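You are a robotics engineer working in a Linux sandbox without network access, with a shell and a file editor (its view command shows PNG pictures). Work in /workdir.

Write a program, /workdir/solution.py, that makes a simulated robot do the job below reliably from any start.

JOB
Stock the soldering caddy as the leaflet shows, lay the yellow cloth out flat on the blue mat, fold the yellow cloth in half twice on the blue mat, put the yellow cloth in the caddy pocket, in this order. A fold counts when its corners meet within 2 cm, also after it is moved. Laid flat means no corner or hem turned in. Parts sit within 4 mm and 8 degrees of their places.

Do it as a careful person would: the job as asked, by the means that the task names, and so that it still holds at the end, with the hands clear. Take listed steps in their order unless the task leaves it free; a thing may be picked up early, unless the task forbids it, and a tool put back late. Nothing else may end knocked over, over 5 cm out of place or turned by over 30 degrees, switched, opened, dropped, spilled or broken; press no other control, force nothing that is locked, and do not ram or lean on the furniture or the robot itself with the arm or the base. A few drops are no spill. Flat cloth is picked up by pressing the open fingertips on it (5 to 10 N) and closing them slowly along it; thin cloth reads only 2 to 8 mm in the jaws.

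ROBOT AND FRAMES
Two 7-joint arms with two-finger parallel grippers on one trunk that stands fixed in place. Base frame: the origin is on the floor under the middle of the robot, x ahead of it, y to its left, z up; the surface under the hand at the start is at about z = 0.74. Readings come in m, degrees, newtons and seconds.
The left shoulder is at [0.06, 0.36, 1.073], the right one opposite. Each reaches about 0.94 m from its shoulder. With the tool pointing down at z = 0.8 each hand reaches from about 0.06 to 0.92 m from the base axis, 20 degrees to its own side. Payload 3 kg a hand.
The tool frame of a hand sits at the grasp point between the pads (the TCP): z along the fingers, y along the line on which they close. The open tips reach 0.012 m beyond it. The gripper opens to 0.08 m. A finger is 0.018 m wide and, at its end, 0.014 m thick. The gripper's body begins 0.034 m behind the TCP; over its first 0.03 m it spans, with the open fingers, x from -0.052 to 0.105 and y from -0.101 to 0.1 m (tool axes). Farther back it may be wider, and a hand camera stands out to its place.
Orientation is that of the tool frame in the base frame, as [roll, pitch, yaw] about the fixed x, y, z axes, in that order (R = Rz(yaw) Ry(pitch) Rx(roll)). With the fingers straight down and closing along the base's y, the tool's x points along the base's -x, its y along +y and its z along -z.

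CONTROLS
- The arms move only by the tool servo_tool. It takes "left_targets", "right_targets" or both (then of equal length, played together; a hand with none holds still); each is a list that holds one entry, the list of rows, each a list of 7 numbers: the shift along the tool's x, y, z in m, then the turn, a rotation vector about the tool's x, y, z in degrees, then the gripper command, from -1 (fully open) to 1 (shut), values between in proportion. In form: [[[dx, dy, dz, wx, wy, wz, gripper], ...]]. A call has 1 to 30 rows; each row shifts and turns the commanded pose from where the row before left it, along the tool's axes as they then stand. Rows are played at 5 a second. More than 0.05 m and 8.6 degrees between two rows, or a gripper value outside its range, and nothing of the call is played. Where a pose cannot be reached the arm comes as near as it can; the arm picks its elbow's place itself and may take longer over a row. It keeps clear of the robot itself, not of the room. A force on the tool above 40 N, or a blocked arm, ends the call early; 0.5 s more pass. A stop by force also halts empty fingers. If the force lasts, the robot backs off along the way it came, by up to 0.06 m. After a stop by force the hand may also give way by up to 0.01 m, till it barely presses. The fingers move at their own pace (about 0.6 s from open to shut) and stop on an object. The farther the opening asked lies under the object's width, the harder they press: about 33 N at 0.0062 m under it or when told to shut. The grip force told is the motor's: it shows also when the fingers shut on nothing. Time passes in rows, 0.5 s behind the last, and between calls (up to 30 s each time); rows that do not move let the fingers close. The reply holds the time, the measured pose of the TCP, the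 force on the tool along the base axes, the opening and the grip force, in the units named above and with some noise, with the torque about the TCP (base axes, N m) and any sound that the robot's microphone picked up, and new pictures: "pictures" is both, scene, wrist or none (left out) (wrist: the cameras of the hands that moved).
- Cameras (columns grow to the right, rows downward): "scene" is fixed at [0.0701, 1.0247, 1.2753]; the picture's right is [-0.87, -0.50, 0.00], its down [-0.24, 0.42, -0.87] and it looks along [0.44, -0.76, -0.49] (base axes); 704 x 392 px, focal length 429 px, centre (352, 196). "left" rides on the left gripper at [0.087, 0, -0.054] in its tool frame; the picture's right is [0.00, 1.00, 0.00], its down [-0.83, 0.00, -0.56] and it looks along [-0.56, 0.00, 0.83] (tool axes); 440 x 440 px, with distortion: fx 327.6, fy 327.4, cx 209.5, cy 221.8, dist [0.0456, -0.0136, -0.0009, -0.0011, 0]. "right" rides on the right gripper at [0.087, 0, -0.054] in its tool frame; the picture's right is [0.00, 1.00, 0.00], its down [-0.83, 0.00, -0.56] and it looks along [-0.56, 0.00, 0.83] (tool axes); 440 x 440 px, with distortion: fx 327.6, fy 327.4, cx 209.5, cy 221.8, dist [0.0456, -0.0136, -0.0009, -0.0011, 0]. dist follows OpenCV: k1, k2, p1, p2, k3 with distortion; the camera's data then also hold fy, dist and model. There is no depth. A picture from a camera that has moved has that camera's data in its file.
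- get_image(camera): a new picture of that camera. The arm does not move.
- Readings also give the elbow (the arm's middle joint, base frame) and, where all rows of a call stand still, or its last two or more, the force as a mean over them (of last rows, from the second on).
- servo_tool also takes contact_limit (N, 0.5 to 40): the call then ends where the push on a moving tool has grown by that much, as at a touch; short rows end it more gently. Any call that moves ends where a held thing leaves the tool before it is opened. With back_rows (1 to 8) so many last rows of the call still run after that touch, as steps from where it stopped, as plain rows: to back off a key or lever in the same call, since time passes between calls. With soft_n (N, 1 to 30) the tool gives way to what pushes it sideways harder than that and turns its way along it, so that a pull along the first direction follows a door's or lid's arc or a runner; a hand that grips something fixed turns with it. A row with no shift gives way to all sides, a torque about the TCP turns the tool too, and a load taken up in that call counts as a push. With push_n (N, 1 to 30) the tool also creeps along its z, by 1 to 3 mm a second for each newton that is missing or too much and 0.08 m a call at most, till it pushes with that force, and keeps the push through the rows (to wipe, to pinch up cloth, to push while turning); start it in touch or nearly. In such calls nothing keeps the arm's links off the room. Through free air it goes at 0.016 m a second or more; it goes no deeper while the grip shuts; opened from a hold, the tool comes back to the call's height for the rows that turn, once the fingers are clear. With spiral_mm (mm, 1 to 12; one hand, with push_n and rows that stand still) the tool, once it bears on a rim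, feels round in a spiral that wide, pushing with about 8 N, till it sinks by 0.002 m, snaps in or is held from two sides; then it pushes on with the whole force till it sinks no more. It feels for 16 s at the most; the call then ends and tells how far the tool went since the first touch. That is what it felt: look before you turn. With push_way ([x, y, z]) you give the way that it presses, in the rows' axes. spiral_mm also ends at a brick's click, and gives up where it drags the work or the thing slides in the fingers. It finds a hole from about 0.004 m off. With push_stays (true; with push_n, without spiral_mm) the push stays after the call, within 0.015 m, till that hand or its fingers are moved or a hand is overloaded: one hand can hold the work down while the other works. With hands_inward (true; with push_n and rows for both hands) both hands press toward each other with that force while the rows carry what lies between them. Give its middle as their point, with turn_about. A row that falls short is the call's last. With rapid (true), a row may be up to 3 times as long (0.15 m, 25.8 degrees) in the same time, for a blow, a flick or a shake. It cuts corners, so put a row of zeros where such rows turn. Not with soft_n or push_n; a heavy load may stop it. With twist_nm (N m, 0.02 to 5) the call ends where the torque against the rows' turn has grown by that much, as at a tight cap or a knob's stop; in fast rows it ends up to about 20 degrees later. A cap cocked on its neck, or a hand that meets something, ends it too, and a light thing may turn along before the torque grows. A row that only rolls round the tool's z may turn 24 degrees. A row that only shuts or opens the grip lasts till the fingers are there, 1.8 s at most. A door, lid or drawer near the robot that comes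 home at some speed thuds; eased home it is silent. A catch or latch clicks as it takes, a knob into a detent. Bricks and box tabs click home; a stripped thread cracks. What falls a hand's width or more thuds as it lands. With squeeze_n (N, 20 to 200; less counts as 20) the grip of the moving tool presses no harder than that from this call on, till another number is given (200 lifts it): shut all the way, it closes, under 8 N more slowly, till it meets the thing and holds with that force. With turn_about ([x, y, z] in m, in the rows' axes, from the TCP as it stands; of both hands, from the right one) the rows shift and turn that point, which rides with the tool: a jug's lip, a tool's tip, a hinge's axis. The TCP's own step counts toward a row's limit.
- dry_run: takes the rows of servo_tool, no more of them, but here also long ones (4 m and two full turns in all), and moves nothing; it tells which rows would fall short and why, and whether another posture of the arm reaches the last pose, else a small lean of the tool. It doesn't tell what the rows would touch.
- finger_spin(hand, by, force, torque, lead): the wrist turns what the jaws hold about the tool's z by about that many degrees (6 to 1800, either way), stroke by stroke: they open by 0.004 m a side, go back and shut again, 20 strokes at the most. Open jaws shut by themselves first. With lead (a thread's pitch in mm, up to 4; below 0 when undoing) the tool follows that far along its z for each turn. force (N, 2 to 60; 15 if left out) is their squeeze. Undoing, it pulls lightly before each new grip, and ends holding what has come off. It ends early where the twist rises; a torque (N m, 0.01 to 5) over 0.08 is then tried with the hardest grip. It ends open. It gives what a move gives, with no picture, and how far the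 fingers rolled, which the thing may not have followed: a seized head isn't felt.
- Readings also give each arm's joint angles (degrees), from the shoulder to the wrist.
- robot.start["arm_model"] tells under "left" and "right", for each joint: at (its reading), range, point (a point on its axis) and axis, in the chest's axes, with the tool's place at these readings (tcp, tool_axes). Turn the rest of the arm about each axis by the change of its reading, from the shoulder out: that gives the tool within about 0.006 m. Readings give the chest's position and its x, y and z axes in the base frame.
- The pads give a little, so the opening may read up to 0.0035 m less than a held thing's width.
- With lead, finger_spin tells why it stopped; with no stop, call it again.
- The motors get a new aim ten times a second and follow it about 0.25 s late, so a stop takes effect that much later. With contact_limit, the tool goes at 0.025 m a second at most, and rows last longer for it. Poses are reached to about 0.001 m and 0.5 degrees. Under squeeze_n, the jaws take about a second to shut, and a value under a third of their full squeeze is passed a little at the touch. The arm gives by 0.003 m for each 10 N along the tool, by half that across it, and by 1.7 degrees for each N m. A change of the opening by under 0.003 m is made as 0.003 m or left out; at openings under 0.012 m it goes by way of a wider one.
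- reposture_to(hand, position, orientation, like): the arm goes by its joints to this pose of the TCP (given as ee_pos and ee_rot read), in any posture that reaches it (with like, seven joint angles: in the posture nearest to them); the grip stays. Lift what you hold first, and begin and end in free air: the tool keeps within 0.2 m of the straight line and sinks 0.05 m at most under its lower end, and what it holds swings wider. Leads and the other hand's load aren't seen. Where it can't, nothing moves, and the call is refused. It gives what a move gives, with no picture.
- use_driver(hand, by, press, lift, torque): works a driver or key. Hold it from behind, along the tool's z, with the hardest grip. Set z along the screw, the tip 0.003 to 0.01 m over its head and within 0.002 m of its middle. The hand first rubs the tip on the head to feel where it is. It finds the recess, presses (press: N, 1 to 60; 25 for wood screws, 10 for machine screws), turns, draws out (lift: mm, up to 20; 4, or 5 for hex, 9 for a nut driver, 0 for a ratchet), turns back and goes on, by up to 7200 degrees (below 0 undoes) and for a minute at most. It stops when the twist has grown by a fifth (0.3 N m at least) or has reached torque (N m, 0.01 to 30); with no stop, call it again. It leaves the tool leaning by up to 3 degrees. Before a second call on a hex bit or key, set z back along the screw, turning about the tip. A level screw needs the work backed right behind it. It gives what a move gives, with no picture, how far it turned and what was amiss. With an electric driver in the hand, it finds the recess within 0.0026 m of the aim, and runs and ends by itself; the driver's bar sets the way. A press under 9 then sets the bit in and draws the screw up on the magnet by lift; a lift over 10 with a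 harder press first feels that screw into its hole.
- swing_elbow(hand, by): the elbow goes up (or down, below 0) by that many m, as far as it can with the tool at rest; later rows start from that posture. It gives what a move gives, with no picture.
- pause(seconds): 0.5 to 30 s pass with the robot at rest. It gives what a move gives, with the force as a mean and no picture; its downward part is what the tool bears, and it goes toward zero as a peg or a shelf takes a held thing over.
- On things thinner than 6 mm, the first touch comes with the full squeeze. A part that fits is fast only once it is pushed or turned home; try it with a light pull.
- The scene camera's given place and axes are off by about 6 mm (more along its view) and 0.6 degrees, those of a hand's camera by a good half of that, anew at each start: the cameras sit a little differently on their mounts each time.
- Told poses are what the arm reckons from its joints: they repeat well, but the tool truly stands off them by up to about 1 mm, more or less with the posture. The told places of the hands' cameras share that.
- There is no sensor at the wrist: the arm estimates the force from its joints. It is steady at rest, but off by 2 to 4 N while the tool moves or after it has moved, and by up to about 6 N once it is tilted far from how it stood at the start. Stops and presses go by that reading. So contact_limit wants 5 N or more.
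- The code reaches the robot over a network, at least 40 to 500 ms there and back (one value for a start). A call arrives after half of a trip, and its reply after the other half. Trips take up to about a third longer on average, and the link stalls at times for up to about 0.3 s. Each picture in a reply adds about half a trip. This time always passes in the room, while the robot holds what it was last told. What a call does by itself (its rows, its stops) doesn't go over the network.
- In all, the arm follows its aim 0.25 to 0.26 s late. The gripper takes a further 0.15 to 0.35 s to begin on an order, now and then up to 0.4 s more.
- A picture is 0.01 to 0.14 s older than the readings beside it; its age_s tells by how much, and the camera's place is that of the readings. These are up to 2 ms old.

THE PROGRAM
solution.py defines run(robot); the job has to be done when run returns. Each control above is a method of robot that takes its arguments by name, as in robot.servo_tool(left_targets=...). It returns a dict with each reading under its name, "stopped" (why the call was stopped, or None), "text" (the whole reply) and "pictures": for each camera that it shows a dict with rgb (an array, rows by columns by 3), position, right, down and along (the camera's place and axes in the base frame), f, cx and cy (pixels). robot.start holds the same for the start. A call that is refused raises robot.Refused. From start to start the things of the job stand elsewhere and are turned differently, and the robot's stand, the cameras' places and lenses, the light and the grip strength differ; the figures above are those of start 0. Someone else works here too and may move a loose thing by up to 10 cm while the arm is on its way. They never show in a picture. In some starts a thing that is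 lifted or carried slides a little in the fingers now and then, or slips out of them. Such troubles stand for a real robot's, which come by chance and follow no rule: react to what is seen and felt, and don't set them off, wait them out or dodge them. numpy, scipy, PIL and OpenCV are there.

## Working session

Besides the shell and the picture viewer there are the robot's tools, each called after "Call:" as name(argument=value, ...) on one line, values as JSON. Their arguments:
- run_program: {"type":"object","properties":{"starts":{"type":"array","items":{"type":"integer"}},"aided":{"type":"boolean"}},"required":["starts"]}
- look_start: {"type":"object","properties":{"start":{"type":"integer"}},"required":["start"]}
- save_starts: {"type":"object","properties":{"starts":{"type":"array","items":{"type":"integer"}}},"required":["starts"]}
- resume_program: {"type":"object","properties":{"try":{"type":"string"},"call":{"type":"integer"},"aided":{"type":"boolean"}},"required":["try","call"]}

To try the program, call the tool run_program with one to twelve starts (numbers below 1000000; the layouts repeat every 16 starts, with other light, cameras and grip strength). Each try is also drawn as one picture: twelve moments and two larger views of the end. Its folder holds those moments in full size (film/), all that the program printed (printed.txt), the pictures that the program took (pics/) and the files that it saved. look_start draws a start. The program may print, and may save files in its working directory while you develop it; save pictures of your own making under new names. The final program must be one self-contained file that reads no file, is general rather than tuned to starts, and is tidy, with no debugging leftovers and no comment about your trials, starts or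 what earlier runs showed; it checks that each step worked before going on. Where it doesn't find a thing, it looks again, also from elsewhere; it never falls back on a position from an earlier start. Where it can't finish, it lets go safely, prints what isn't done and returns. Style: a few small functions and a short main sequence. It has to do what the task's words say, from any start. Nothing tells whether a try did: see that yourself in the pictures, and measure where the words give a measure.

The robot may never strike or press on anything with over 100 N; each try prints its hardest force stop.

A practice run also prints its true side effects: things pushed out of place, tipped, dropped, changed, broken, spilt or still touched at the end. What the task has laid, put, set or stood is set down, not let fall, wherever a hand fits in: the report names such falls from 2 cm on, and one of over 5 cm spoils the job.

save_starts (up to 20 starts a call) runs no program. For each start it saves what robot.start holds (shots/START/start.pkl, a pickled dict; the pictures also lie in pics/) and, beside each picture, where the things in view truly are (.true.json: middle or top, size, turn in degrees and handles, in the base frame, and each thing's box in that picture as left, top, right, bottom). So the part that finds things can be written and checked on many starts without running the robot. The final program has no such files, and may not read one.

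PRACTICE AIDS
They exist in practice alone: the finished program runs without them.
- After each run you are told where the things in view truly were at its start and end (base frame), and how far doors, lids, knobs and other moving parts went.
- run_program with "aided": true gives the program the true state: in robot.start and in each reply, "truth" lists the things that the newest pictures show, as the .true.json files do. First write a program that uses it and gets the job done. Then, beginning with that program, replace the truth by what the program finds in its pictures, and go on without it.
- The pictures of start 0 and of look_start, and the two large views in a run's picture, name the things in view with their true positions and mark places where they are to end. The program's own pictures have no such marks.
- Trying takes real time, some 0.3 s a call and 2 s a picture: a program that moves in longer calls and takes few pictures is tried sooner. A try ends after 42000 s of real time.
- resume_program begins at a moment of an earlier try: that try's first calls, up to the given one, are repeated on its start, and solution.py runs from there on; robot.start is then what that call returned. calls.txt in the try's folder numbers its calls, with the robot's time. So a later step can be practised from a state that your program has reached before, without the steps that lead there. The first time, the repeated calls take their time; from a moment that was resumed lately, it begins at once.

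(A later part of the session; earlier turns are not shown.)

```bash
cd /workdir && sed -n 420,530p src/f_cloth.py && cat src/g_main.py src/e_shape.py
```

```text
                park(rig, terrain.bench, hand)


def lay_flat(rig, terrain, place):
    """Works the cloth open step by step; gives its corners once it lies flat where it can be folded."""
    tried, areas, allowed = [], [], 0.009
    for attempt in range(30):
        shape = look_at_cloth(rig, terrain.bench)
        if shape.flaw() < 0.032:
            shape = smooth(rig, terrain, shape, place[1])
            corners = shape.corners(place[1])
            log("  ridge margins", np.round(list(grip_margins(terrain, sheet_grips(corners))), 3))  #DEV
            if shape.flaw() < allowed and min(grip_margins(terrain, sheet_grips(corners))) > -0.005:
                return corners
            allowed = min(allowed + 0.001, 0.013)
        areas.append(shape.area / SIDE ** 2)
        stuck = len(areas) > 9 or len(areas) > 2 and max(areas[-2:]) < min(areas[-3] + 0.03, 0.8)
        plan = areas[-1] > 0.3 and not stuck and not shape.is_folded() and plan_spread(terrain, shape, tried)
        if plan:
            tried = spread(rig, shape, place, tried, *plan)
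        elif shape.middle[1] > terrain.bench.corner[1] + 0.02:
            tried, areas = fetch_back(rig, terrain, look_at_cloth(rig, terrain.bench, terrain.bench.pocket, 0.02)), []
        else:
            tried, areas = sweep(rig, terrain, shape, tried), []
    raise Unfinished("the cloth could not be laid flat")


# ---------------------------------------------------------------- the cloth: folding it

def drape(rig, grips, hem, way, drag):
    """Lifts the cloth by a ridge till its halves hang together, and drags them along a way as it lays them down."""
    carry, length, line = Carry(rig, grips), (SIDE - grips[0].wide) / 2, nearest(heading(way) + 90, 80, 180)
    carry.lift(carry.start, hem - way * (drag + 0.02), length + 0.02, line)
    carry.tighten(hem - way * (drag + 0.02), length + 0.02, line, 0.06 * carry.half)
    gaps("hanging")  #DEV
    carry.lay(hem - way * drag / 4, way, length, length - 0.04, line, 0, drag)
    carry.move([(hem + way * (length + 0.002), 0.004 * grips[-1].layers + 0.004, line)], 0.08, pictures=PICS)
    carry.let_go(way, False, 0.045)


def fold_once(rig, terrain, corners, place):
    """Folds the flat cloth into a strip; gives the strip's shape if the layers match."""
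    grips, (middle, u) = sheet_grips(corners), place
    aimed(grips)  #DEV
    if pinch_up(rig, grips):
        drape(rig, grips, middle + across(u) * SIDE / 4, -across(u), 0.04)
        shape = look_at_cloth(rig, terrain.bench, middle, 0.003)
        gaps("ONCE")  #DEV
        if shape.mismatch(u, SIDE, SIDE / 2) < 0.006:
            return shape


def fold_again(rig, terrain, strip, along, place):
    """Folds the strip into a square; tells whether the hands got hold of both layers."""
    corners, (middle, u) = strip.corners(along), place
    way = -across(unit(corners[1] - corners[0]))
    inside = corners[:2].mean(0) + way * SIDE / 4
    grips = strip_grips(strip.edge(inside, -way), strip.edge(inside, way))
    log("  strip margins", np.round(list(grip_margins(terrain, grips)), 3))  #DEV
    if not pinch_up(rig, grips):
        return False
    drape(rig, grips, middle + u * SIDE / 4, -u, 0.068)
    return True


def lay_in_pocket(rig, terrain, grips, corners):
    """Lifts the folded cloth by its spine and draws it into the pocket from far to near."""
    carry, length, floor, way = Carry(rig, grips), 0.118, HOLE_FLOOR - MAT, toward(180)
    hem = terrain.bench.pocket + [0.066, -0.01]
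    carry.lift(corners.mean(0), hem - way * 0.045, length + 0.06, 90)
    gaps("carried")  #DEV
    carry.lay(hem - way * 0.005, way, length, length - 0.045, 90, floor, 0.04)
    carry.move([(hem + way * length, floor + 0.012, 90)], 0.08, pictures=PICS)
    log("  pocket room", np.array([terrain.room_for_hand(rig.pose(g.hand), 0.03) for g in grips]))  #DEV
    gaps("down")  #DEV
    carry.let_go(way, False, 0.028)


def into_pocket(rig, terrain, place):
    """Puts the cloth into the pocket if it is folded neatly; tells whether it lies there as neatly."""
    for attempt in range(2):
        shape = look_at_cloth(rig, terrain.bench, place[0], 0.005)
        gaps("TWICE")  #DEV
        if shape.mismatch(place[1], SIDE / 2, SIDE / 2) > 0.009:
            return False
        corners = shape.corners(place[1])
        log("  stack margins", np.round(list(grip_margins(terrain, stack_grips(corners))), 3))  #DEV
        if pinch_up(rig, stack_grips(corners)):
            gaps("stack")  #DEV
            lay_in_pocket(rig, terrain, stack_grips(corners), corners)
            shape = look_at_cloth(rig, terrain.bench, terrain.bench.pocket, HOLE_FLOOR - MAT + 0.005)
            gaps("POCKET")  #DEV
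            log("  inside", abs(shape.ring - terrain.bench.pocket).max())  #DEV
            return shape.mismatch(toward(0), SIDE / 2, SIDE / 2) < 0.011 and abs(shape.ring - terrain.bench.pocket).max() < 0.103
    return False


def stow_cloth(rig, bench):
    """Lays the cloth flat, folds it twice and puts it into the pocket; begins anew where the layers don't match."""
    look_at_cloth(rig, bench)
    terrain = Terrain(bench, bench.solids())
    flat = best_place(terrain, range(0, 31, 5), flat_margins)
    strip = best_place(terrain, range(30, 61, 5), strip_margins)
    stack = best_place(terrain, range(0, 41, 10), stack_margins, 0.27)
    for attempt in range(8):
        shape = fold_once(rig, terrain, lay_flat(rig, terrain, flat), strip)
        if shape and fold_again(rig, terrain, shape, strip[1], stack) and into_pocket(rig, terrain, stack):
            return
    raise Unfinished("the cloth could not be folded neatly")
# ---------------------------------------------------------------- the job

def clear_hands(rig):
    """Sets down whatever a hand still holds, and takes both hands up."""
    for hand in HANDS:
        if rig.opening[hand] == 0 and rig.width(hand) > EMPTY:
            rig.move({hand: [(above(rig.pose(hand)[0], 0.02), None)]}, 0.05, contact_limit=7)
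            rig.play({hand: [(*rig.pose(hand), rig.width(hand) + 0.02)] * 3})
    rig.lift(HANDS, CRUISE)


def run(robot):
    rig, undone = Rig(robot), ["stocking the caddy", "laying out, folding and stowing the cloth"]
    try:
        bench = meet_bench(rig)
        stock(rig, bench)
        undone.pop(0)
        stow_cloth(rig, bench)
    except (Unfinished, robot.Refused) as why:
        print("Not done: %s (%s)." % ("; ".join(undone), why))
        clear_hands(rig)
# ---------------------------------------------------------------- the cloth: its shape

SIDE = 0.295
STEP = 0.002


class Shape:
    """The cloth's outline on the mat, counterclockwise in even steps, with its tips."""

    def __init__(self, points):
        ring = np.r_[points, points[:1]]
        along = np.r_[0, np.cumsum(norm(np.diff(ring, axis=0)))]
        ring = np.stack([np.interp(np.arange(0, along[-1], STEP), along, c) for c in ring.T], 1)
        area = cv2.contourArea(ring.astype(np.float32), oriented=True)
        self.ring = ndimage.gaussian_filter1d(ring if area > 0 else ring[::-1], 0.7, axis=0, mode="wrap")
        self.area, self.middle = abs(area), ring.mean(0)
        back, ahead = (np.roll(self.ring, k, 0) - self.ring for k in (12, -12))
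        angle = (heading(back.T) - heading(ahead.T)) % 360
        self.tips = list(np.nonzero((angle == ndimage.minimum_filter1d(angle, 21, mode="wrap")) & (angle < 140))[0])

    def __getitem__(self, index):
        return self.ring[index % len(self.ring)]

    def between(self, i, j):
        return self[np.arange(i, j + np.sign(j - i), np.sign(j - i))]

    def line(self, i, j):
        """A point of the outline between two indices, and the outward normal there."""
        points = self.between(min(i, j), max(i, j))
        half = len(points) // 2
        return points.mean(0), -across(unit(points[-half:].mean(0) - points[:half].mean(0)))

    def waviness(self, i, j):
        points = self.between(i, j)
        return abs((points - points[0]) @ across(unit(points[-1] - points[0]))).max()

    def corner(self, i):
        """Where the hems at a tip would meet, and how much (0 to 1) the tip looks like a flat corner."""
        (a, m), (b, n) = self.line(i - 28, i - 7), self.line(i + 7, i + 28)
        if abs(m @ n) > 0.8:
            return self[i], 0.0
        meet = np.linalg.solve([m, n], [a @ m, b @ n])
        missing = norm(self.between(i - 8, i + 8) - meet).min()
        wavy = sum(self.waviness(i + 2 * s, i + 55 * s) for s in (-1, 1))
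        return meet, np.exp(-(m @ n / 0.33) ** 2 - (missing / 0.012) ** 2 - (wavy / 0.028) ** 2)

    def frame(self, u):
        """The rectangle that the hems lie on: its middle, its direction nearest to u, and its size along and across that."""
        def misfit(x):
            return (abs((self.ring - x[:2]) @ np.c_[toward(x[2]), across(toward(x[2]))]) - x[3:] / 2).max(1)

        angle = nearest(cv2.minAreaRect(np.float32(self.ring * 1000))[2], heading(u), 90)
        x = np.r_[self.middle, angle, np.ptp(self.ring @ np.c_[toward(angle), across(toward(angle))], axis=0) - 0.005]
        for scale in (0.004, 0.0015):
            x = least_squares(misfit, x, loss="cauchy", f_scale=scale, x_scale=[1, 1, 400, 1, 1]).x
        return x[:2], toward(x[2]), x[3:]

    def corners(self, u):
        """Where the hems near each corner would meet, in the order of corners_of."""
        middle, u, size = self.frame(u)
        axes, found = np.c_[u, across(u)], []
        for corner in (corners_of(middle, u, *size) - middle) @ axes:
            inside = (corner - (self.ring - middle) @ axes) * np.sign(corner)
            hems = [inside[(abs(inside[:, 1 - k] - 0.04) < 0.027) & (inside[:, k] < 0.03), k] for k in (0, 1)]
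            found.append(middle + axes @ (corner - np.sign(corner) * [np.percentile(np.r_[hem, 0.03], 30) for hem in hems]))
        return np.array(found)

    def missing(self, corners):
        return np.array([norm(self.ring - corner).min() for corner in corners])

    def flaw(self):
        """How much (m) a hem or a corner lacks at worst, if the cloth is to lie flat."""
        middle, u, size = self.frame(toward(0))
        missing = self.missing(corners_of(middle, u, *size))
        dent = (size / 2 - abs((self.ring - middle) @ np.c_[u, across(u)])).min(1).max()
        log("  flat?", round(self.area / SIDE ** 2, 3), size, np.round(missing, 3), dent)  #DEV
        return max(*missing, *abs(size - SIDE), 0.75 * dent, (1 - self.area / SIDE ** 2) * 0.22)

    def mismatch(self, u, deep, wide):
        """By how much (m) layers stand out at worst, if the cloth is to be folded to this size; a lack counts for less."""
        corners = self.corners(u)
        excess = norm(corners - np.roll(corners, -1, 0)) - [deep, wide, deep, wide]
        log("  folded?", (excess * 1000).round(1), "missing", (self.missing(corners) * 1000).round(), round(self.area / deep / wide, 3))  #DEV
        return max(excess.max(), -excess.min() / 3, self.missing(corners).max() / 3, (1 - self.area / deep / wide) / 25)

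    def is_folded(self):
        return self.area < 0.6 * SIDE ** 2 and self.area > 0.85 * np.prod(cv2.minAreaRect(np.float32(self.ring))[1])

    def edge(self, start, way):
        """Where the outline lies from a place in the cloth, going one way."""
        ahead = (abs((self.ring - start) @ across(way)) < 0.035) & ((self.ring - start) @ way > 0)
        return start + way * np.percentile((self.ring[ahead] - start) @ way, 40)


def corners_of(middle, u, deep, wide):
    """Near left, far left, far right and near right."""
    return np.array([middle + u * deep / 2 * a + across(u) * wide / 2 * b for a, b in ((-1, 1), (1, 1), (1, -1), (-1, -1))])


def park(rig, bench, hand):
    rig.travel(hand, *(RIGHT_REST if hand == "right" else (above(bench.corner + [0.18, 0.42], 0.28), tool(-60))))


def camera_over(middle):
    """The right hand's pose for a look at a place, from as nearly above it as the arm reaches."""
    out = unit(middle - SHOULDER["right"][:2])
    for pitch in range(28, -1, -4):
        pose = camera_at(above(middle - out * 0.37 * np.tan(np.radians(28 - pitch)), 0.37), max(heading(out), 20), pitch)
        if reach_left("right", *pose) > 0.01:
            break
    return pose


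def look_at_cloth(rig, bench, middle=None, height=0.002):
    """The cloth's shape, seen from above a place or over the whole free strip, failing that from elsewhere."""
    rig.lift(HANDS, 0.1)
    park(rig, bench, "left")
    wide = [camera_at(above(bench.corner + [0.075, y], 0.47), 0, 10) for y in (-0.2, 0.1, -0.35)]
    for pose in wide if middle is None else [camera_over(middle)] + wide:
        rig.travel("right", *pose)
        view = bench.note(rig.view("right"))
        cl("state" if middle is None else "close")  #DEV
        outlines, _ = cv2.findContours(yellow(view).astype(np.uint8), cv2.RETR_EXTERNAL, cv2.CHAIN_APPROX_NONE)
        if any(cv2.contourArea(outline) > 1500 for outline in outlines):
            return Shape(view.on_level(max(outlines, key=cv2.contourArea)[:, 0], MAT + height)[:, :2])
    raise Unfinished("the cloth was not found")
```

```bash
cd /workdir && cat src/d_bench.py exp/e24.py exp/dbg.py b.sh && sed -n 1,40p exp/e23.py
```

```text
# ---------------------------------------------------------------- the bench

CELL = 0.002
LEVELS = MAT + 0.0001 + np.r_[np.arange(0, 0.11, 0.002), np.arange(0.11, 0.28, 0.01)]
FIXTURES = [box((-0.135, -0.285, -0.032), (0.135, 0.215, -0.022)), box((-0.106, -0.271, -0.03), (0.106, 0.065, -0.018)),
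            box((-0.122, -0.285, -0.03), (0.122, -0.27, -0.012)), box((-0.122, 0.06, -0.03), (0.122, 0.082, -0.012)),
            box((-0.106, -0.064, -0.02), (0.106, 0.065, 0)), box((-0.106, -0.271, -0.02), (0.106, -0.264, 0)),
            box((-0.106, -0.271, -0.02), (-0.1, 0, 0)), box((0.1, -0.271, -0.02), (0.106, 0, 0)),
            box((-0.2, -0.82, -0.032), (0.3, -0.775, 0.015))]
SHELF = np.array([0.25, 0.11, 0.285])


class Bench:
    """Where the caddy and the parts are, and where the mat has been seen to be free."""

    def __init__(self, caddy, parts, views):
        self.caddy, self.parts = caddy, parts
        board = placed(np.mgrid[-0.12:0.12:0.005, 0.085:0.205:0.005, -0.022:-0.021].reshape(3, -1).T, caddy)
        self.grey = np.nanmedian(np.vstack([sample(view.rgb, view.pixels(board), np.nan) for view in views]), 0)
        self.grid = np.mgrid[-0.36:0.46:CELL, -0.8:0.66:CELL, 0:1][..., 0].transpose(1, 2, 0) + above(caddy[0], 0)
        self.free = self.grid[..., 0] < caddy[0][0] + np.where(self.grid[..., 1] < caddy[0][1] - 0.66, 0.28, 0.15)
        self.corner, self.pocket = placed(np.array([[-0.185, -0.285, 0], [0, -0.164, 0]]), caddy)[:, :2]

    def note(self, view):
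        self.free |= sample((blue(view) | yellow(view)) & ~view.covered_by(view.fingers, 3), view.pixels(self.grid)) > 0.5
        return classify(view, self.parts, self.grey)

    def cells(self, points):
        return (points[..., :2] - self.grid[0, 0, :2]) / CELL

    def footprint(self, corners):
        mask = np.zeros(self.free.shape, np.uint8)
        return cv2.fillConvexPoly(mask, cv2.convexHull(np.int32(self.cells(corners)[:, ::-1] * 16)), 1, shift=4) > 0

    def solids(self, but=()):
        return [solid for part in self.parts if part.pose and part not in but for solid in part.at()]

    def heights(self, solids):
        """The height of everything on the bench; what is not known behind the board is taken to rise like the leaflet."""
        for solid in solids:
            self.free |= cv2.dilate(np.uint8(self.footprint(solid)), np.ones((7, 7))) > 0
        patches = ndimage.label(self.free)[0]
        heights = MAT + np.clip(2.7 * CELL * (cv2.distanceTransform(np.uint8(patches != patches[0, 0]), cv2.DIST_L2, 5) - 1), 0, 0.265)
        for solid in [placed(corners, self.caddy) for corners in FIXTURES] + solids:
            faces, under = ConvexHull(solid).equations, self.footprint(solid)
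            faces = faces[faces[:, 2] > 0.05]
            heights[under] = np.maximum(heights[under], ((self.grid[under][:, :2] @ faces[:, :2].T + faces[:, 3]) / -faces[:, 2]).min(1))
        return heights

    def under_shelf(self, pose):
        """Whether the hand keeps clear of the wall shelf behind the board."""
        return not (placed(placed(PALM_SKIN, pose), inverse(self.caddy)) > SHELF).all(1).any()

    def seat(self, part, yaw):
        return compose(self.caddy, (np.r_[part.hole, HOLE_FLOOR - CADDY_TOP + part.size[2] / 2], turn(UP, yaw)))


def skin(solids, step):
    """Points all over the faces of convex solids."""
    weights = np.array([(a, b, 40 - a - b) for a in range(41) for b in range(41 - a)]) / 40
    points = np.vstack([weights @ corners[face] for corners in solids for face in ConvexHull(corners).simplices])
    return points[np.unique(np.round(points / step), axis=0, return_index=True)[1]]


PALM_SKIN = skin(PALM, 0.008)
FINGER_SKIN = skin([box((-0.009, 0, -0.008), (0.009, 0.014, 0.012)), box((-0.0105, 0.005, -0.034), (0.0105, 0.027, -0.008))], 0.003)


class Terrain:
    """The room that the bench leaves to a hand that comes straight down."""

    def __init__(self, bench, solids):
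        self.bench, self.heights = bench, bench.heights(solids)
        gaps = [cv2.distanceTransform(np.uint8(self.heights < z), cv2.DIST_L2, 5) * CELL for z in LEVELS]
        self.gaps = np.array([0 * gaps[0]] + gaps, np.float32)

    def cell(self, points):
        return tuple(np.clip(np.int32(self.bench.cells(points) + 0.5), 0, np.array(self.heights.shape) - 1).T)

    def room(self, points):
        """The level distance from each point to anything that is as high."""
        return self.gaps[(np.searchsorted(LEVELS, points[:, 2]), *self.cell(points))] - CELL / 2

    def room_for_hand(self, pose, opening):
        finger = FINGER_SKIN + [0, opening / 2, 0]
        return min(self.room(placed(np.r_[finger, finger * [1, -1, 1]], raised(pose, -0.001))).min(),
                   self.room(placed(PALM_SKIN, raised(pose, -0.003))).min() - 0.005)
PICS='wrist'; T_STOCK=950; T_CLOTH=800; LIMIT=[1e9]
_look,_advance=look_at_cloth,advance
def look_at_cloth(rig,bench,middle=None,height=.002):
    if middle is None and rig.now['t']>LIMIT[0]: raise Unfinished('time')
    return _look(rig,bench,middle,height)
def advance(rig,bench,aside):
    if rig.now['t']>T_STOCK: raise Unfinished('stock time')
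    return _advance(rig,bench,aside)
def run(robot):
    import traceback
    rig=Rig(robot); note_truth(robot.start); bench=meet_bench(rig)
    log('SETUP',START,(bench.caddy[0].round(4).tolist(),rig.mount['left'].round(4).tolist(),rig.mount['right'].round(4).tolist()))
    for step in (stock,stow_cloth):
        try: step(rig,bench); print(step.__name__,'done',rig.now['t'])
        except Unfinished as why: print('UNFINISHED',why); clear_hands(rig)
        except Exception: log(traceback.format_exc()); print('CRASH',step.__name__); clear_hands(rig)
        say(rig,'END '+step.__name__); LIMIT[0]=rig.now['t']+T_CLOTH
import time as _time, os as _os
_T0=_time.time()
_LOG=open('log.txt','w')
try: START=int(_os.getcwd().split('start')[-1])
except Exception: START=0
VAR=START//16
TRUTH={}
def log(*a):
    print(*[np.round(x,4).tolist() if isinstance(x,(np.ndarray,np.floating,float)) else x for x in a],file=_LOG,flush=True)
def note_truth(reply):
    for t in reply.get('truth') or []: TRUTH[t['name']]=t
def say(rig, tag, hands=HANDS):
    n=rig.now
    log(tag, 't',n['t'], 'real %.0f'%(_time.time()-_T0), *[f"| {h[0]} {n[h+'_ee_pos']} F {n[h+'_ft_force']} w {n[h+'_grip_width']}" for h in hands])
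def cl(tag):
    c=TRUTH.get('yellow cloth')
    if c: log(tag,c['own_corners'],'open',c['lies_open'],'top',c['top_z'],{k:v for k,v in c.items() if k not in ('name','centre','corners','own_corners','lies_open','top_z','box')} or '')
TN={'mask bottle':'solder mask bottle','tinner pot':'tip tinner pot','paste jar':'solder paste jar'}
def tell(part, text):
    t=TRUTH.get(TN.get(part.name,part.name))
    if not part.pose: return log('  ',part.name,text,'NOT FOUND',t and t['centre'])
    log('  ',part.name,text,'at',part.pose[0].round(3),'tilt %.0f'%part.tilt(),*(['err',((part.pose[0]-t['centre'])*1000).round(1),'true tilt',t['tilt']] if t else []))
def true(): return np.array(TRUTH['yellow cloth']['own_corners'])
def gaps(tag):
    if 'yellow cloth' not in TRUTH: return
    c=true(); t=TRUTH['yellow cloth']; log(tag,'gaps',(np.sort([norm(c[i]-c[j]) for i in range(4) for j in range(i)])*1000).round().astype(int),'xy',(c[:,:2]*1000).round().astype(int),'z',((c[:,2]-MAT)*1000).round().astype(int),'top',round((t['top_z']-MAT)*1000),'open',t['lies_open'])
def aimed(grips):
    if 'yellow cloth' not in TRUTH: return
    c=true()[:,:2]; v=unit(grips[0].point-grips[1].point); u=-across(v); q=(c-grips[0].point)@np.c_[u,v]; o=np.argsort(-q[:,1])
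    log('AIM off',np.round([-1000*q[o[:2],0].mean(),-1000*q[o[2:],0].mean()],1),'len',np.round(1000*abs(q[o[::2],0]-q[o[1::2],0])),'z',((true()[o,2]-MAT)*1000).round(),'w',grips[0].wide,'open',TRUTH['yellow cloth']['lies_open'])
#!/bin/bash
./build.sh src/a_core.py src/b_view.py exp/dbg.py src/c_parts.py src/d_find.py src/d_bench.py src/d_stock.py src/e_shape.py src/f_cloth.py src/g_main.py "$@"
PICS='wrist'; TRIES=9; ROUNDS=3; LIMIT=560
INSET=[.016,.009][VAR%2]; RIDGE=[.044,.052][(VAR//2)%2]
_look=look_at_cloth
def look_at_cloth(rig,bench,middle=None,height=.002):
    if middle is None and rig.now['t']>LIMIT: raise Unfinished('time')
    return _look(rig,bench,middle,height)
def run(robot):
    rig=Rig(robot); note_truth(robot.start); log('VARIANT',INSET,RIDGE)
    try: chain(rig)
    except Unfinished as why: print('UNFINISHED',why)
    say(rig,'END')
def chain(rig):
    bench=meet_bench(rig)
    for p in bench.parts: p.pose=bench.seat(p,90)
    _look(rig,bench); bench.free=ndimage.minimum_filter1d(bench.free,25); terrain=Terrain(bench,bench.solids())
    log('SETUP',START,(bench.caddy[0].round(4).tolist(),rig.mount['left'].round(4).tolist(),rig.mount['right'].round(4).tolist()))
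    into_pocket(rig,terrain,fold_twice(rig,terrain))
    rig.lift(HANDS,.16); park(rig,bench,'left')
    rig.travel('right',*in_reach('right',*camera_at(above(bench.pocket-[0,.06],.36),70,22))); rig.view('right'); gaps('POCKET')
```

```bash
cd /workdir && cat src/d_stock.py src/c_parts.py
```

```text
# ---------------------------------------------------------------- stocking: looking

MOUNT = np.array([0.004, 0.004, 0.004, 0.007, 0.007, 0.007])
RIGHT_REST = np.array([0.42, -0.66, 1.1]), tool(0)


def look_around(rig, caddy, yaws):
    """Pictures of the board and the mat round it from several sides."""
    rig.lift(["left"], CRUISE)
    middle, views = placed(np.array([0, 0.16, 0]), caddy)[:2], []
    for yaw in sorted(yaws, reverse=bool(split("left", *rig.pose("left"))[5] > -50)):
        rig.go({"left": [(*camera_at(above(middle - toward(yaw) * 0.15, 0.4), yaw, 13), 0.08)]})
        rig.unwind("left")
        views.append(rig.view("left"))
    return views


def set_right_camera(rig, parts, caddy):
    """Sets the right camera's mount right by the caddy's holes."""
    rig.travel("left", above(caddy[0][:2] + [0, 0.3], 0.28), tool(-60))
    views = []
    for offset, height, yaw in (((-0.02, -0.2), 0.36, 80), ((0, -0.12), 0.18, 100), ((-0.12, -0.1), 0.28, 30)):
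        rig.travel("right", *in_reach("right", above(caddy[0][:2] + offset, height), tool(yaw)))
        views.append(rig.view("right"))
    rig.mount["right"] = fit_caddy(views, parts, caddy, np.zeros(6), np.r_[0.0005, 0.0005, 0.0002, 0, 0, 0.002, MOUNT], (14, 8, 4, 2, 2))[1]
    log("right mount", rig.mount["right"], np.concatenate(fit_caddy.last[1]).std())  #DEV
    rig.travel("right", *RIGHT_REST)


def meet_bench(rig):
    """Finds the caddy, uses its holes to set the cameras' mounts right, and finds the parts."""
    parts = leaflet_parts()
    rig.lift(HANDS, 0.3)
    rig.travel("right", *RIGHT_REST)
    for place in ((0.4, 0.25, 1.17), (0.4, 0.05, 1.17), (0.4, 0.5, 1.17), (0.48, 0.25, 1.12), (0.3, 0.25, 1.2)):
        rig.go({"left": [(*camera_at(np.array(place), 0, 18), 0.08)]})
        views = [rig.view("left")]
        caddy = find_caddy(views[0], parts)
        if caddy:
            break
    else:
        raise Unfinished("the caddy was not found")
    for yaw in SIDES[0]:
        rig.go({"left": [(above(caddy[0], 0.17), tool(yaw))]})
        views.append(rig.view("left"))
    views += look_around(rig, caddy, SIDES[0])
    caddy, rig.mount["left"] = fit_caddy(views[1:], parts, caddy, np.zeros(6), np.r_[0.01, 0.01, 0.0002, 0, 0, 0.05, MOUNT], (14, 8, 4, 2, 2))
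    log("caddy", caddy[0], heading(caddy[1][:, 0]), rig.mount["left"])  #DEV
    views[0].aim(rig.mount["left"])
    bench = Bench(caddy, parts, views[-3:])
    survey(bench, [bench.note(view) for view in views][-3:])
    set_right_camera(rig, parts, caddy)
    return bench


def shows(view, part, others):
    """The share of the part's upper body that has its colour in a picture; nan if it can't be seen there."""
    spots = np.array([(x, y, part.shoulder - z) for x in (-0.004, 0.004) for y in (-0.004, 0.004) for z in (0.002, 0.008)])
    return np.mean(sample(likeness(view, part, others), view.pixels(placed(spots, part.pose)), np.nan))


def survey(bench, views):
    """Checks the seated parts and finds the others."""
    for part in bench.parts:
        if part.seated:  #DEV
            q, sup = refine(views, [likeness(v, part, bench.parts) for v in views], part, part.pose, ANY_WAY, (6, 4, 3, 2))  #DEV
            log("  seated", part.name, np.array([shows(view, part, bench.parts) for view in views]).round(1), "%.2f" % sup, ((q[0] - part.pose[0]) * 1000).round(1), "%.1f" % angle_between(q[1], part.pose[1]))  #DEV
        part.seated = part.seated and sum(shows(view, part, bench.parts) < 0.4 for view in views) < 2
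        part.pose, part.views = part.pose if part.seated else None, views
    loose = [part for part in bench.parts if not part.seated]
    for part in loose:
        locate(views, part, bench.parts, bench.caddy)
    for part in (part for part in loose if part.pose):
        likes = [likeness(view, part, bench.parts) for view in views]
        find_top(views if part.is_box else [], likes, part)
        part.pose, support = settle(views, likes, part, part.pose)
        part.seated = norm(part.pose[0] - bench.seat(part, 0)[0]) < 0.005 and part.tilt() < 8
        tell(part, "survey %.2f" % support)  #DEV


def look_again(rig, bench, part):
    """Takes a close look at a part; tells whether it and its neighbours are still about where they were."""
    views, before = [bench.note(rig.view("left")), *part.views], part.pose
    likes = [likeness(view, part, bench.parts) for view in views]
    part.pose, support = refine(views[:1], likes, part, before, ON_THE_LEVEL, (10, 5, 3, 2))
    if part.views and norm(part.pose[0] - before[0]) < 0.004:
        part.pose = settle(views, likes, part, part.pose)[0]
    gone = [other.name for other in bench.parts if other.pose and not other.seated and shows(views[0], other, bench.parts) < 0.2]
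    tell(part, "again %.2f moved %s gone %s" % (support, np.round((part.pose[0] - before[0]) * 1000, 1), gone))  #DEV
    find_top(views[:1], likes, part)
    return not gone and (support > 0.2 or np.isnan(shows(views[0], part, bench.parts)))


# ---------------------------------------------------------------- stocking: planning

SIDES = (70, -50, -170), (40, -30, -120), (10, -80, -160)
SLACK, TIGHT = 0.012, 0.005
CRUISE = 0.195


def ease(terrain, pose, opening):
    """How comfortably the left hand comes down to a pose; below 0 it can't."""
    (p, R), high = pose, (above(pose[0], CRUISE), pose[1])
    reach = min(reach_left("left", *pose), reach_left("left", *high)) if R[2, 2] < -0.47 else -1
    folded = norm((p - 0.21 * R[:, 2] - SHOULDER["left"])[:2]) < 0.4
    room = terrain.room_for_hand(pose, opening) if reach > -0.052 * folded else 0
    if room < 0.0005 or not terrain.bench.under_shelf(high):
        return -9
    wrist = min(150 - abs(split("left", p, R)[5] - easy_yaw("left", p - 0.21 * R[:, 2])), 2 * (wrist_bend("left", *high) - 20))
    return -9 if wrist < 0 else 1 + 150 * min(room, 0.007) + 8 * min(reach, 0.03) + min(wrist, 50) / 200 - np.arccos(min(-R[2, 2], 1)) / 1.6


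def grips_on(part, pose):
    """The tool poses that hold a part, each with the width held and a worth; a round part is gripped level."""
    p, R = pose
    if not part.is_box and R[2, 2] < 0.999:
        R = R @ turn(UP, heading(R[2]))
    depths = {min(depth, part.shoulder) for depth in (0.001, 0.009, 0.018, 0.03)}
    pitches = {side * pitch for side in (1, -1) for pitch in (0, 15, 30, 35, 40, 45, 60, 75, 90, 105, 120)}
    for spin, pitch, depth in itertools.product(range(0, 360, 90 if part.is_box else 15), pitches, depths):
        q, S = compose((p, R), (UP * (part.shoulder - depth), tool(spin, pitch)))
        width = part.size[0 if spin % 180 else 1]
        if S[2, 2] < -0.47 and abs(S[2, 1]) < 0.3:
            lowest = p[2] - part.depth(R) + 0.004 + tip_depth(S, width + SLACK)
            for rise in (0, 0.0045)[:1 + (q[2] < lowest)]:
                yield (np.r_[q[:2], max(q[2], lowest + rise)], S), width, 0.3 * (depth > 0.005) - 5 * depth - abs(S[2, 1]) - 100 * rise


def picks(bench, part, others):
    """The grips that the hand can get to between other solids, the best first: worth, tool pose, width held and opening."""
    found, terrain = [], Terrain(bench, others + [0.88 * solid + 0.12 * part.pose[0] for solid in part.at()])
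    for pose, width, worth in grips_on(part, part.pose):
        for slack, loss in ((SLACK, 0), (TIGHT, 0.6)):
            comfort = ease(terrain, pose, width + slack)
            if comfort > 0:
                found.append((worth + comfort - loss, pose, width, width + slack))
                break
    return sorted(found, key=lambda pick: -pick[0])


def boxed_in(bench, part):
    """Whether a part would be much harder to get at once those before it are seated."""
    earlier = bench.parts[:bench.parts.index(part)]
    seated = [solid for other in earlier for solid in other.at(bench.seat(other, 90))]
    now, then = (max([0] + [pick[0] for pick in picks(bench, part, others)])
                 for others in (bench.solids([part]), bench.solids(earlier + [part]) + seated))
    return then < min(1.6, now - 0.3)


def free_spots(bench, terrain, to_stay=False):
    """Two places on the mat beside the board with room round them; what is to stay there keeps off the handiest one."""
    spots = placed(np.mgrid[-0.1:0.13:0.02, 0.275:0.43:0.02, -0.018:-0.017].reshape(3, -1).T, bench.caddy)
    radii = norm(spots[:, :2] - SHOULDER["left"][:2])
    worths = np.minimum(terrain.room(spots), 0.07 if to_stay else 0.11) - 0.2 * abs(radii - (0.62 if to_stay else 0.44))
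    best = spots[np.argmax(worths)]
    return [best, spots[np.argmax(worths - (norm(spots - best) < 0.07))]]


def can_be_raised(terrain, part, pose, uprights):
    """Whether a part that lies in this pose could be stood up in one go."""
    grips = ((hand, compose(inverse(pose), hand), width) for hand, width, _ in grips_on(part, pose))
    return any(grip[1][2, 2] < -0.47 and ease(terrain, hand, width + SLACK) > 1
               and any(ease(terrain, compose(goal, grip), width + TIGHT) > 1 for goal in uprights) for hand, grip, width in grips)


def goals_for(bench, terrain, part, seat):
    """Where to take a part next, as lists of poses, the best list first: into its hole, upright on the mat, or lying there."""
    if seat and part.tilt() < 6:
        yield [bench.seat(part, yaw) for yaw in ((90, 270) if part.is_box else range(0, 360, 15))]
    turns = [turn(UP, yaw) for yaw in range(0, 360, 30)]
    for to_stay in [True] * (not seat) + [False]:
        uprights = [(above(spot, part.size[2] / 2), R) for spot in free_spots(bench, terrain, to_stay) for R in turns]
        yield uprights
    lying = at_rest(part, part.pose)[1] if 45 < part.tilt() < 135 else turn([1, 0, 0], 90)
    poses = [(above(p, part.depth(lying)), R @ lying) for p, R in uprights]
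    yield [(p, R) for p, R in poses if (norm(p - part.pose[0]) > 0.04 or angle_between(R, lying) > 45) and can_be_raised(terrain, part, (p, R), uprights)]


def path_between(start, end):
    """Straight up, across at a safe height, and straight down."""
    return [(above(start[0], max(CRUISE, start[0][2] - MAT)), start[1]), (above(end[0], CRUISE), end[1]), end]


def plan_shift(rig, bench, part, seat):
    """The best grip (in the part's axes), the width held, the opening and the part's goal; None if there is no way."""
    choices, terrain = picks(bench, part, bench.solids([part])), Terrain(bench, bench.solids([part]))
    for goals in goals_for(bench, terrain, part, seat):
        plans = []
        for worth, pose, width, opening in choices:
            grip = compose(inverse(part.pose), pose)
            for goal in goals * (len(plans) < 200):
                end = compose(goal, grip)
                comfort = ease(terrain, end, width + TIGHT) - angle_between(pose[1], end[1]) / 900
                plans += [(worth + comfort, pose, end, (grip, width, opening, goal))] * bool(comfort > 0)
        plans.sort(key=lambda plan: -plan[0])
        for worth, pose, end, plan in [plans[i] for i in (0, 1, 3, 7, 15, 30, 60, 120) if i < len(plans)]:
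            ways = {"left": path_between(rig.pose("left"), pose) + path_between(pose, end)}
            high = [row[:2] for row in rig.tracks(ways, 0.24)["left"][3:] if row[0][2] > MAT + CRUISE - 0.001]
            if all(terrain.room_for_hand(row, 0.08) > 0.004 and bench.under_shelf(row) for row in high) and rig.can_reach(ways):
                log("  plan", part.name, "%.2f" % worth, len(choices), len(plans), "pick", split("left", *pose).round(3), "%.4f" % terrain.room_for_hand(pose, plan[2]), "put", split("left", *end).round(3), "%.4f" % terrain.room_for_hand(end, plan[1] + TIGHT), "w", np.array(plan[1:3]))  #DEV
                return plan


# ---------------------------------------------------------------- stocking: moving a part

def come_above(rig, pose, opening):
    ways = path_between(rig.pose("left"), pose)[:2]
    arrived = rig.go({"left": [ways[0], (*ways[1], opening)]})
    rig.unwind("left")
    return arrived


def feel_down(rig, pose, last, opening):
    """Goes down to a pose, the last stretch by touch; tells how far above it the hand ended."""
    stopped = rig.move({"left": [(*raised(pose, last), opening)]}, 0.12)
    for attempt in range(3):
        if not (stopped or rig.is_at("left", *pose, 0.0035)):
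            stopped = rig.move({"left": [(*pose, opening)]}, 0.05, contact_limit=7)
    return rig.pose("left")[0][2] - pose[0][2]


def release(rig, opening):
    """Opens the fingers a little and goes straight up."""
    pose = rig.pose("left")
    rig.play({"left": [(*pose, opening)] * 3})
    rig.move({"left": [raised(pose, 0.008), raised(pose, 0.03), (above(pose[0], CRUISE), None)]}, 0.15)


def holds(rig, width):
    return -0.005 < rig.width("left") - width < 0.002


def take(rig, part, grip, width, opening):
    """Grips the part; tells whether the hand holds it."""
    pose, top = compose(part.pose, grip), np.vstack(part.at())[:, 2].max()
    rig.go({"left": [(above(pose[0], CRUISE - 0.02), pose[1], opening)]})
    if feel_down(rig, pose, top + 0.025 - pose[0][2], opening) < 0.003:
        rig.play({"left": [(*pose, 0)]}, squeeze_n=20)
        say(rig, "  gripped %.4f" % width, ["left"])  #DEV
        if holds(rig, width):
            part.views = []
            return True
    release(rig, opening)


def in_hand(rig, bench, part, grip):
    """Looks at the held part, which may have slid; gives the picture and the grip as it now is."""
    view, hand = bench.note(rig.view("left")), rig.pose("left")
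    part.pose = before = compose(hand, inverse(grip))
    freedom = np.array([0.002, 0.001, 0.006, 0.005, 0.06, 0.01])
    pose, support = refine([view], [likeness(view, part, bench.parts)], part, before, freedom, (16, 10, 5, 3, 2), hand[1])
    slid = placed(-UP * part.size[2] / 2, pose) - placed(-UP * part.size[2] / 2, before)
    log("  in hand %.2f" % support, "foot", (slid * 1000).round(1), "turn", (np.degrees(Rotation.from_matrix(pose[1] @ before[1].T).as_rotvec()) @ hand[1]).round(1), "w", rig.width("left"))  #DEV
    if support > 0.25 and (norm(slid) > 0.0045 or angle_between(pose[1], before[1]) > 3.5):
        part.pose = pose
    tell(part, "held")  #DEV
    return view, compose(inverse(part.pose), hand)


def hover(rig, bench, part, grip, goal):
    """Brings the held part just over its goal and looks at it there; gives the picture and the grip."""
    end = compose(goal, grip)
    if come_above(rig, end, 0):
        rig.go({"left": [raised(end, 0.05)]}, 0.15)
    return in_hand(rig, bench, part, grip)


def insert(rig, bench, part, grip, width, goal):
    """Puts the held part into its hole, and failing that back on the mat; tells whether it is seated."""
    for attempt in range(3):
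        view, grip = hover(rig, bench, part, grip, goal)
        if not holds(rig, width):
            return False
        seen = fit_caddy([view], bench.parts, bench.caddy, rig.mount["left"], np.r_[0.001, 0.001, np.zeros(10)], (4, 2, 2))[0]
        log("  hole", ((seen[0] - bench.caddy[0]) * 1000).round(1))  #DEV
        end = compose((goal[0] + seen[0] - bench.caddy[0] - 0.002 * UP, goal[1]), grip)
        short = feel_down(rig, end, CADDY_TOP - HOLE_FLOOR + 0.008, 0)
        say(rig, "  down %.4f" % short, ["left"])  #DEV
        if 0.005 < short < 0.035:
            rig.play({"left": [(*rig.pose("left"), 0)] * 5}, push_n=8, spiral_mm=4, push_way=(-end[1][2]).tolist())
            short = rig.pose("left")[0][2] - end[0][2]
            say(rig, "  spiral %.4f" % short, ["left"])  #DEV
        if short < 0.015 and holds(rig, width):
            release(rig, width + TIGHT)
            part.pose, part.seated = goal, True
            return True
    spot = free_spots(bench, Terrain(bench, bench.solids([part])))[0]
    set_down(rig, bench, part, grip, width, (above(spot, part.size[2] / 2), goal[1]))
    return False


def set_down(rig, bench, part, grip, width, goal):
    """Sets the held part down on the mat; tells whether that went as planned."""
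    end = compose(goal, hover(rig, bench, part, grip, goal)[1])
    if not holds(rig, width):
        return False
    short = feel_down(rig, raised(end, -0.003), 0.028, 0)
    say(rig, "  down %.4f" % short, ["left"])  #DEV
    release(rig, width + SLACK)
    part.pose = goal
    return short < 0.009


def viewpoint(bench, part):
    """A pose from which the left camera has a close look at a part."""
    poses = [in_reach("left", above(part.pose[0][:2] - toward(-30) * back, CRUISE), tool(-30)) for back in (0.03, 0.07, 0.11, 0.2)]
    return next(filter(bench.under_shelf, poses), poses[-1])


def shift(rig, bench, part, seat):
    """Takes a part one step on toward its hole, or out of the way; tells whether all went as planned, None if there is no way."""
    if part.tilt() > 6 and part.views:
        come_above(rig, viewpoint(bench, part), 0.08)
        if not look_again(rig, bench, part):
            return False
    plan = plan_shift(rig, bench, part, seat)
    if not plan:
        return None
    (grip, width, opening, goal), before = plan, part.pose
    if not (come_above(rig, compose(before, grip), 0.08) and look_again(rig, bench, part)):
        return False
    if norm(part.pose[0] - before[0]) > 0.004 or angle_between(part.pose[1], before[1]) > 8:
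        return True
    put = insert if norm(goal[0] - bench.seat(part, 0)[0]) < 0.001 else set_down
    return bool(take(rig, part, grip, width, opening) and put(rig, bench, part, grip, width, goal))


def advance(rig, bench, aside):
    """Takes the next part of the leaflet a step on, after moving aside what is in its way or would be boxed in."""
    loose = [part for part in bench.parts if not part.seated]
    if not (loose and loose[0].pose):
        return False
    others = [part for part in loose[1:] if part.pose and part not in aside]
    early = [part for part in others if part.tilt() > 45 and boxed_in(bench, part)]
    for part in early + loose[:1] + sorted(others, key=lambda other: norm(other.pose[0] - loose[0].pose[0])):
        say(rig, "== %s" % part.name, [])  #DEV
        done = shift(rig, bench, part, part is loose[0])
        if done is not None:
            aside += [part] * (not part.views)
            return done


def stock(rig, bench):
    """Seats the parts in the leaflet's order, looking them all over whenever something is amiss and at the end."""
    sides, aside = itertools.cycle(SIDES), []
    for step in range(32):
        if not advance(rig, bench, aside):
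            survey(bench, [bench.note(view) for view in look_around(rig, bench.caddy, next(sides))])
            if all(part.seated for part in bench.parts):
                return
    raise Unfinished("not in the caddy: " + ", ".join(part.name for part in bench.parts if not part.seated))
# ---------------------------------------------------------------- the parts and the caddy

BOARD, HOLE_FLOOR, CADDY_TOP = 0.75, 0.754, 0.772


class Part:
    """A part with its hole and colours. Its own axes have z toward its top and a box's wide side along x.

    A round part is given by (height, radius) pairs from its foot up, a box by its size, a lid by its height, all in mm.
    """

    def __init__(self, name, hole, colours, profile=None, size=None, lid=0):
        self.name, self.hole, self.colours, self.is_box = name, np.array(hole) / 1000, colours, profile is None
        self.size = np.array(size or [2 * profile[0][1]] * 2 + [profile[-1][0]]) / 1000
        self.pose, self.seated, self.sure, self.views = None, False, 0, []
        self.lid, half = lid / 1000, self.size / 2
        if self.is_box:
            self.solids, self.shoulder = [box(-half, half)], half[2]
        else:
            rims = [circle(r / 1000, z / 1000 - half[2]) for z, r in profile]
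            self.solids, self.shoulder = [np.r_[a, b] for a, b in zip(rims, rims[1:]) if b[0, 2] > a[0, 2]], rims[1][0, 2]

    def at(self, pose=None):
        p, R = pose or self.pose
        return [p + corners @ R.T for corners in self.solids]

    def depth(self, R):
        """How far the part reaches below its middle."""
        return -(np.vstack(self.solids) @ R[2]).min()

    def tilt(self):
        return np.degrees(np.arccos(np.clip(self.pose[1][2, 2], -1, 1)))


def leaflet_parts():
    """The parts in the order of the leaflet's steps; colours are multiples of the board's grey."""
    return [
        Part("swab box", (78, -31), [(1.64, 1.09, 1.2), (0.61, 0.31, 0.4)], size=(42, 24, 76)),
        Part("cleaner bottle", (78, 31), [(2.44, 2.26, 2.1), (1.39, 1.31, 1.0)], [(0, 20), (74.5, 20), (79, 11), (92, 11)]),
        Part("flux bottle", (26, -31), [(1.25, 0.66, 0.07), (1.27, 0.86, 0.46)], [(0, 14), (54, 14), (58, 8), (66, 8), (66, 4), (81, 1)]),
        Part("solder tube", (26, 31), [(0.1, 0.42, 0.95), (0.41, 0.65, 1.22)], [(0, 10), (78, 10)], lid=8),
        Part("braid box", (-22, -31), [(0.25, 0.18, 0.23), (0.05, 0.02, 0.03)], size=(48, 18, 52)),
        Part("mask bottle", (-22, 31), [(0.49, 0.17, 0.74), (0.88, 0.58, 1.09)], [(0, 12), (48, 12), (52, 7), (60, 7), (60, 3.5), (72, 1)]),
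        Part("tinner pot", (-74, 31), [(1.1, 0.2, 0.1), (1.73, 0.71, 0.66)], [(0, 22.5), (35, 22.5)], lid=8),
        Part("paste jar", (-74, -31), [(0.15, 0.84, 0.34), (0.58, 0.9, 0.6)], [(0, 17), (44, 17)], lid=10),
    ]


BACKGROUNDS = [(0.63, 0.79, 0.8), (0.52, 0.66, 0.64), (0.5, 0.83, 0.94), (0.23, 0.49, 0.62), (0.08, 0.19, 0.26), (0.65, 0.71, 0.42), (1.7, 1.36, 0.2)]


def hole_rim(part, wider):
    """The outline of a part's hole, or of the ring round it, in the caddy's axes."""
    x, y = part.size[1::-1] / 2 + 0.001 + wider
    return np.r_[part.hole, 0] + (box((-x, -y, 0), (x, y, 0))[::2] if part.is_box else circle(x, 0))


def dark_rims(parts):
    """The outlines of the dark patches on the caddy's top; the first two rings are too pale to count."""
    return [hole_rim(part, 0.003 * (i > 1)) for i, part in enumerate(parts)]


def find_caddy(view, parts):
    """The caddy's pose, roughly, from the pattern of its holes; None if it isn't in the picture."""
    step, best = 0.003, (0.45, None)
    centre = view.on_level([view.K[:2, 2]], CADDY_TOP)[0]
    grid = centre + np.mgrid[-0.3:0.3:step, -0.3:0.3:step, 0:1][..., 0].transpose(1, 2, 0)
    top = sample(view.rgb.min(2), view.pixels(grid))
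    for yaw in range(-180, 180, 5):
        R, pattern = turn(UP, yaw), np.full((85, 85), 0.5, np.float32)
        for rim, shade in zip([box((-0.106, -0.065, 0), (0.106, 0.065, 0))] + dark_rims(parts), [1.0] + [0.0] * 8):
            cv2.fillConvexPoly(pattern, cv2.convexHull(np.int32(((rim @ R.T)[:, 1::-1] / step + 42) * 16)), shade, shift=4)
        _, score, _, (column, row) = cv2.minMaxLoc(cv2.matchTemplate(top, pattern, cv2.TM_CCOEFF_NORMED))
        if score > best[0]:
            best = score, (grid[row + 42, column + 42], R)
    log("  caddy", best[0])  #DEV
    return best[1]


def fit_caddy(views, parts, caddy, mount, freedom, reaches):
    """The caddy's pose and the camera's mount that bring the rings of the empty holes into line with the pictures."""
    rims = [rim for rim, part in zip(dark_rims(parts), parts) if not part.seated]
    solids = [solid for part in parts if part.pose for solid in part.at()]
    darks = [np.where(v.covered_by([*v.fingers, *solids], 4), np.nan, -v.rgb.min(2) / 100) for v in views]
    x = np.zeros(12)

    def misfits(x):
        p, R = shifted(caddy, (x * freedom)[:6])
        for view in views:
            view.aim(mount + (x * freedom)[6:])
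        return [misfit(v, p + (points - now[0]) @ now[1] @ R.T, *rest) * v.scale(p) / 2000 for v, (points, *rest) in zip(views, marks)]

    for reach in reaches:
        now = shifted(caddy, (x * freedom)[:6])
        marks = [edges(v, dark, [now[0] + rim @ now[1].T for rim in rims], reach) for v, dark in zip(views, darks)]
        x = best_fit(misfits, x, reach)
        misfits(x)
    fit_caddy.last = marks, misfits(x)  #DEV
    return shifted(caddy, (x * freedom)[:6]), mount + (x * freedom)[6:]
```

```bash
cd /workdir && cp src/f_cloth.py src/f_cloth_039.py && cp src/d_stock.py exp/d_stock_039.py && cp src/a_core.py exp/a_core_039.py && cp src/e_shape.py exp/e_shape_039.py && cat mp.py && ls runs | tail -15 && ./mp.py 4 0.8 - 039_651:327r,336r,341l,341r 039_640:389r,393r,398l,398r
```

```text
#!/usr/bin/env python3
# mp.py cols scale crop(y0:y1 or -) RUN:name,name ...   names like 125r, or -3l (3rd picture of that camera from the end)
import sys,glob,cv2,numpy as np,os
cols=int(sys.argv[1]); sc=float(sys.argv[2]); y0,y1=(0,440) if sys.argv[3]=='-' else map(int,sys.argv[3].split(':')); ims=[]
for a in sys.argv[4:]:
    r,names=a.split(':'); run=sorted(glob.glob('runs/'+r.replace('_','_start')+'*'))[0]
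    for n in names.split(','):
        cam={'l':'left','r':'right'}[n[-1]]; k=int(n[:-1]); f=sorted(glob.glob(f'{run}/pics/*_{cam}.png'))[k] if k<0 else f'{run}/pics/{k:03d}_{cam}.png'
        im=cv2.imread(f)[::-1,::-1][y0:y1]; im=cv2.resize(im,None,fx=sc,fy=sc,interpolation=cv2.INTER_AREA if sc<1 else cv2.INTER_CUBIC)
        cv2.putText(im,run[-3:]+':'+os.path.basename(f)[:5],(3,im.shape[0]-5),0,.45,(0,0,255),1); ims.append(im)
while len(ims)%cols: ims.append(ims[0]*0)
cv2.imwrite('v/m.png',np.vstack([np.hstack(ims[i:i+cols]) for i in range(0,len(ims),cols)]))
038_start623
038_start631
038_start637
039_start640
039_start641
039_start642
039_start643
039_start644
039_start646
039_start648
039_start650
039_start651
039_start652
039_start653
039_start655
```

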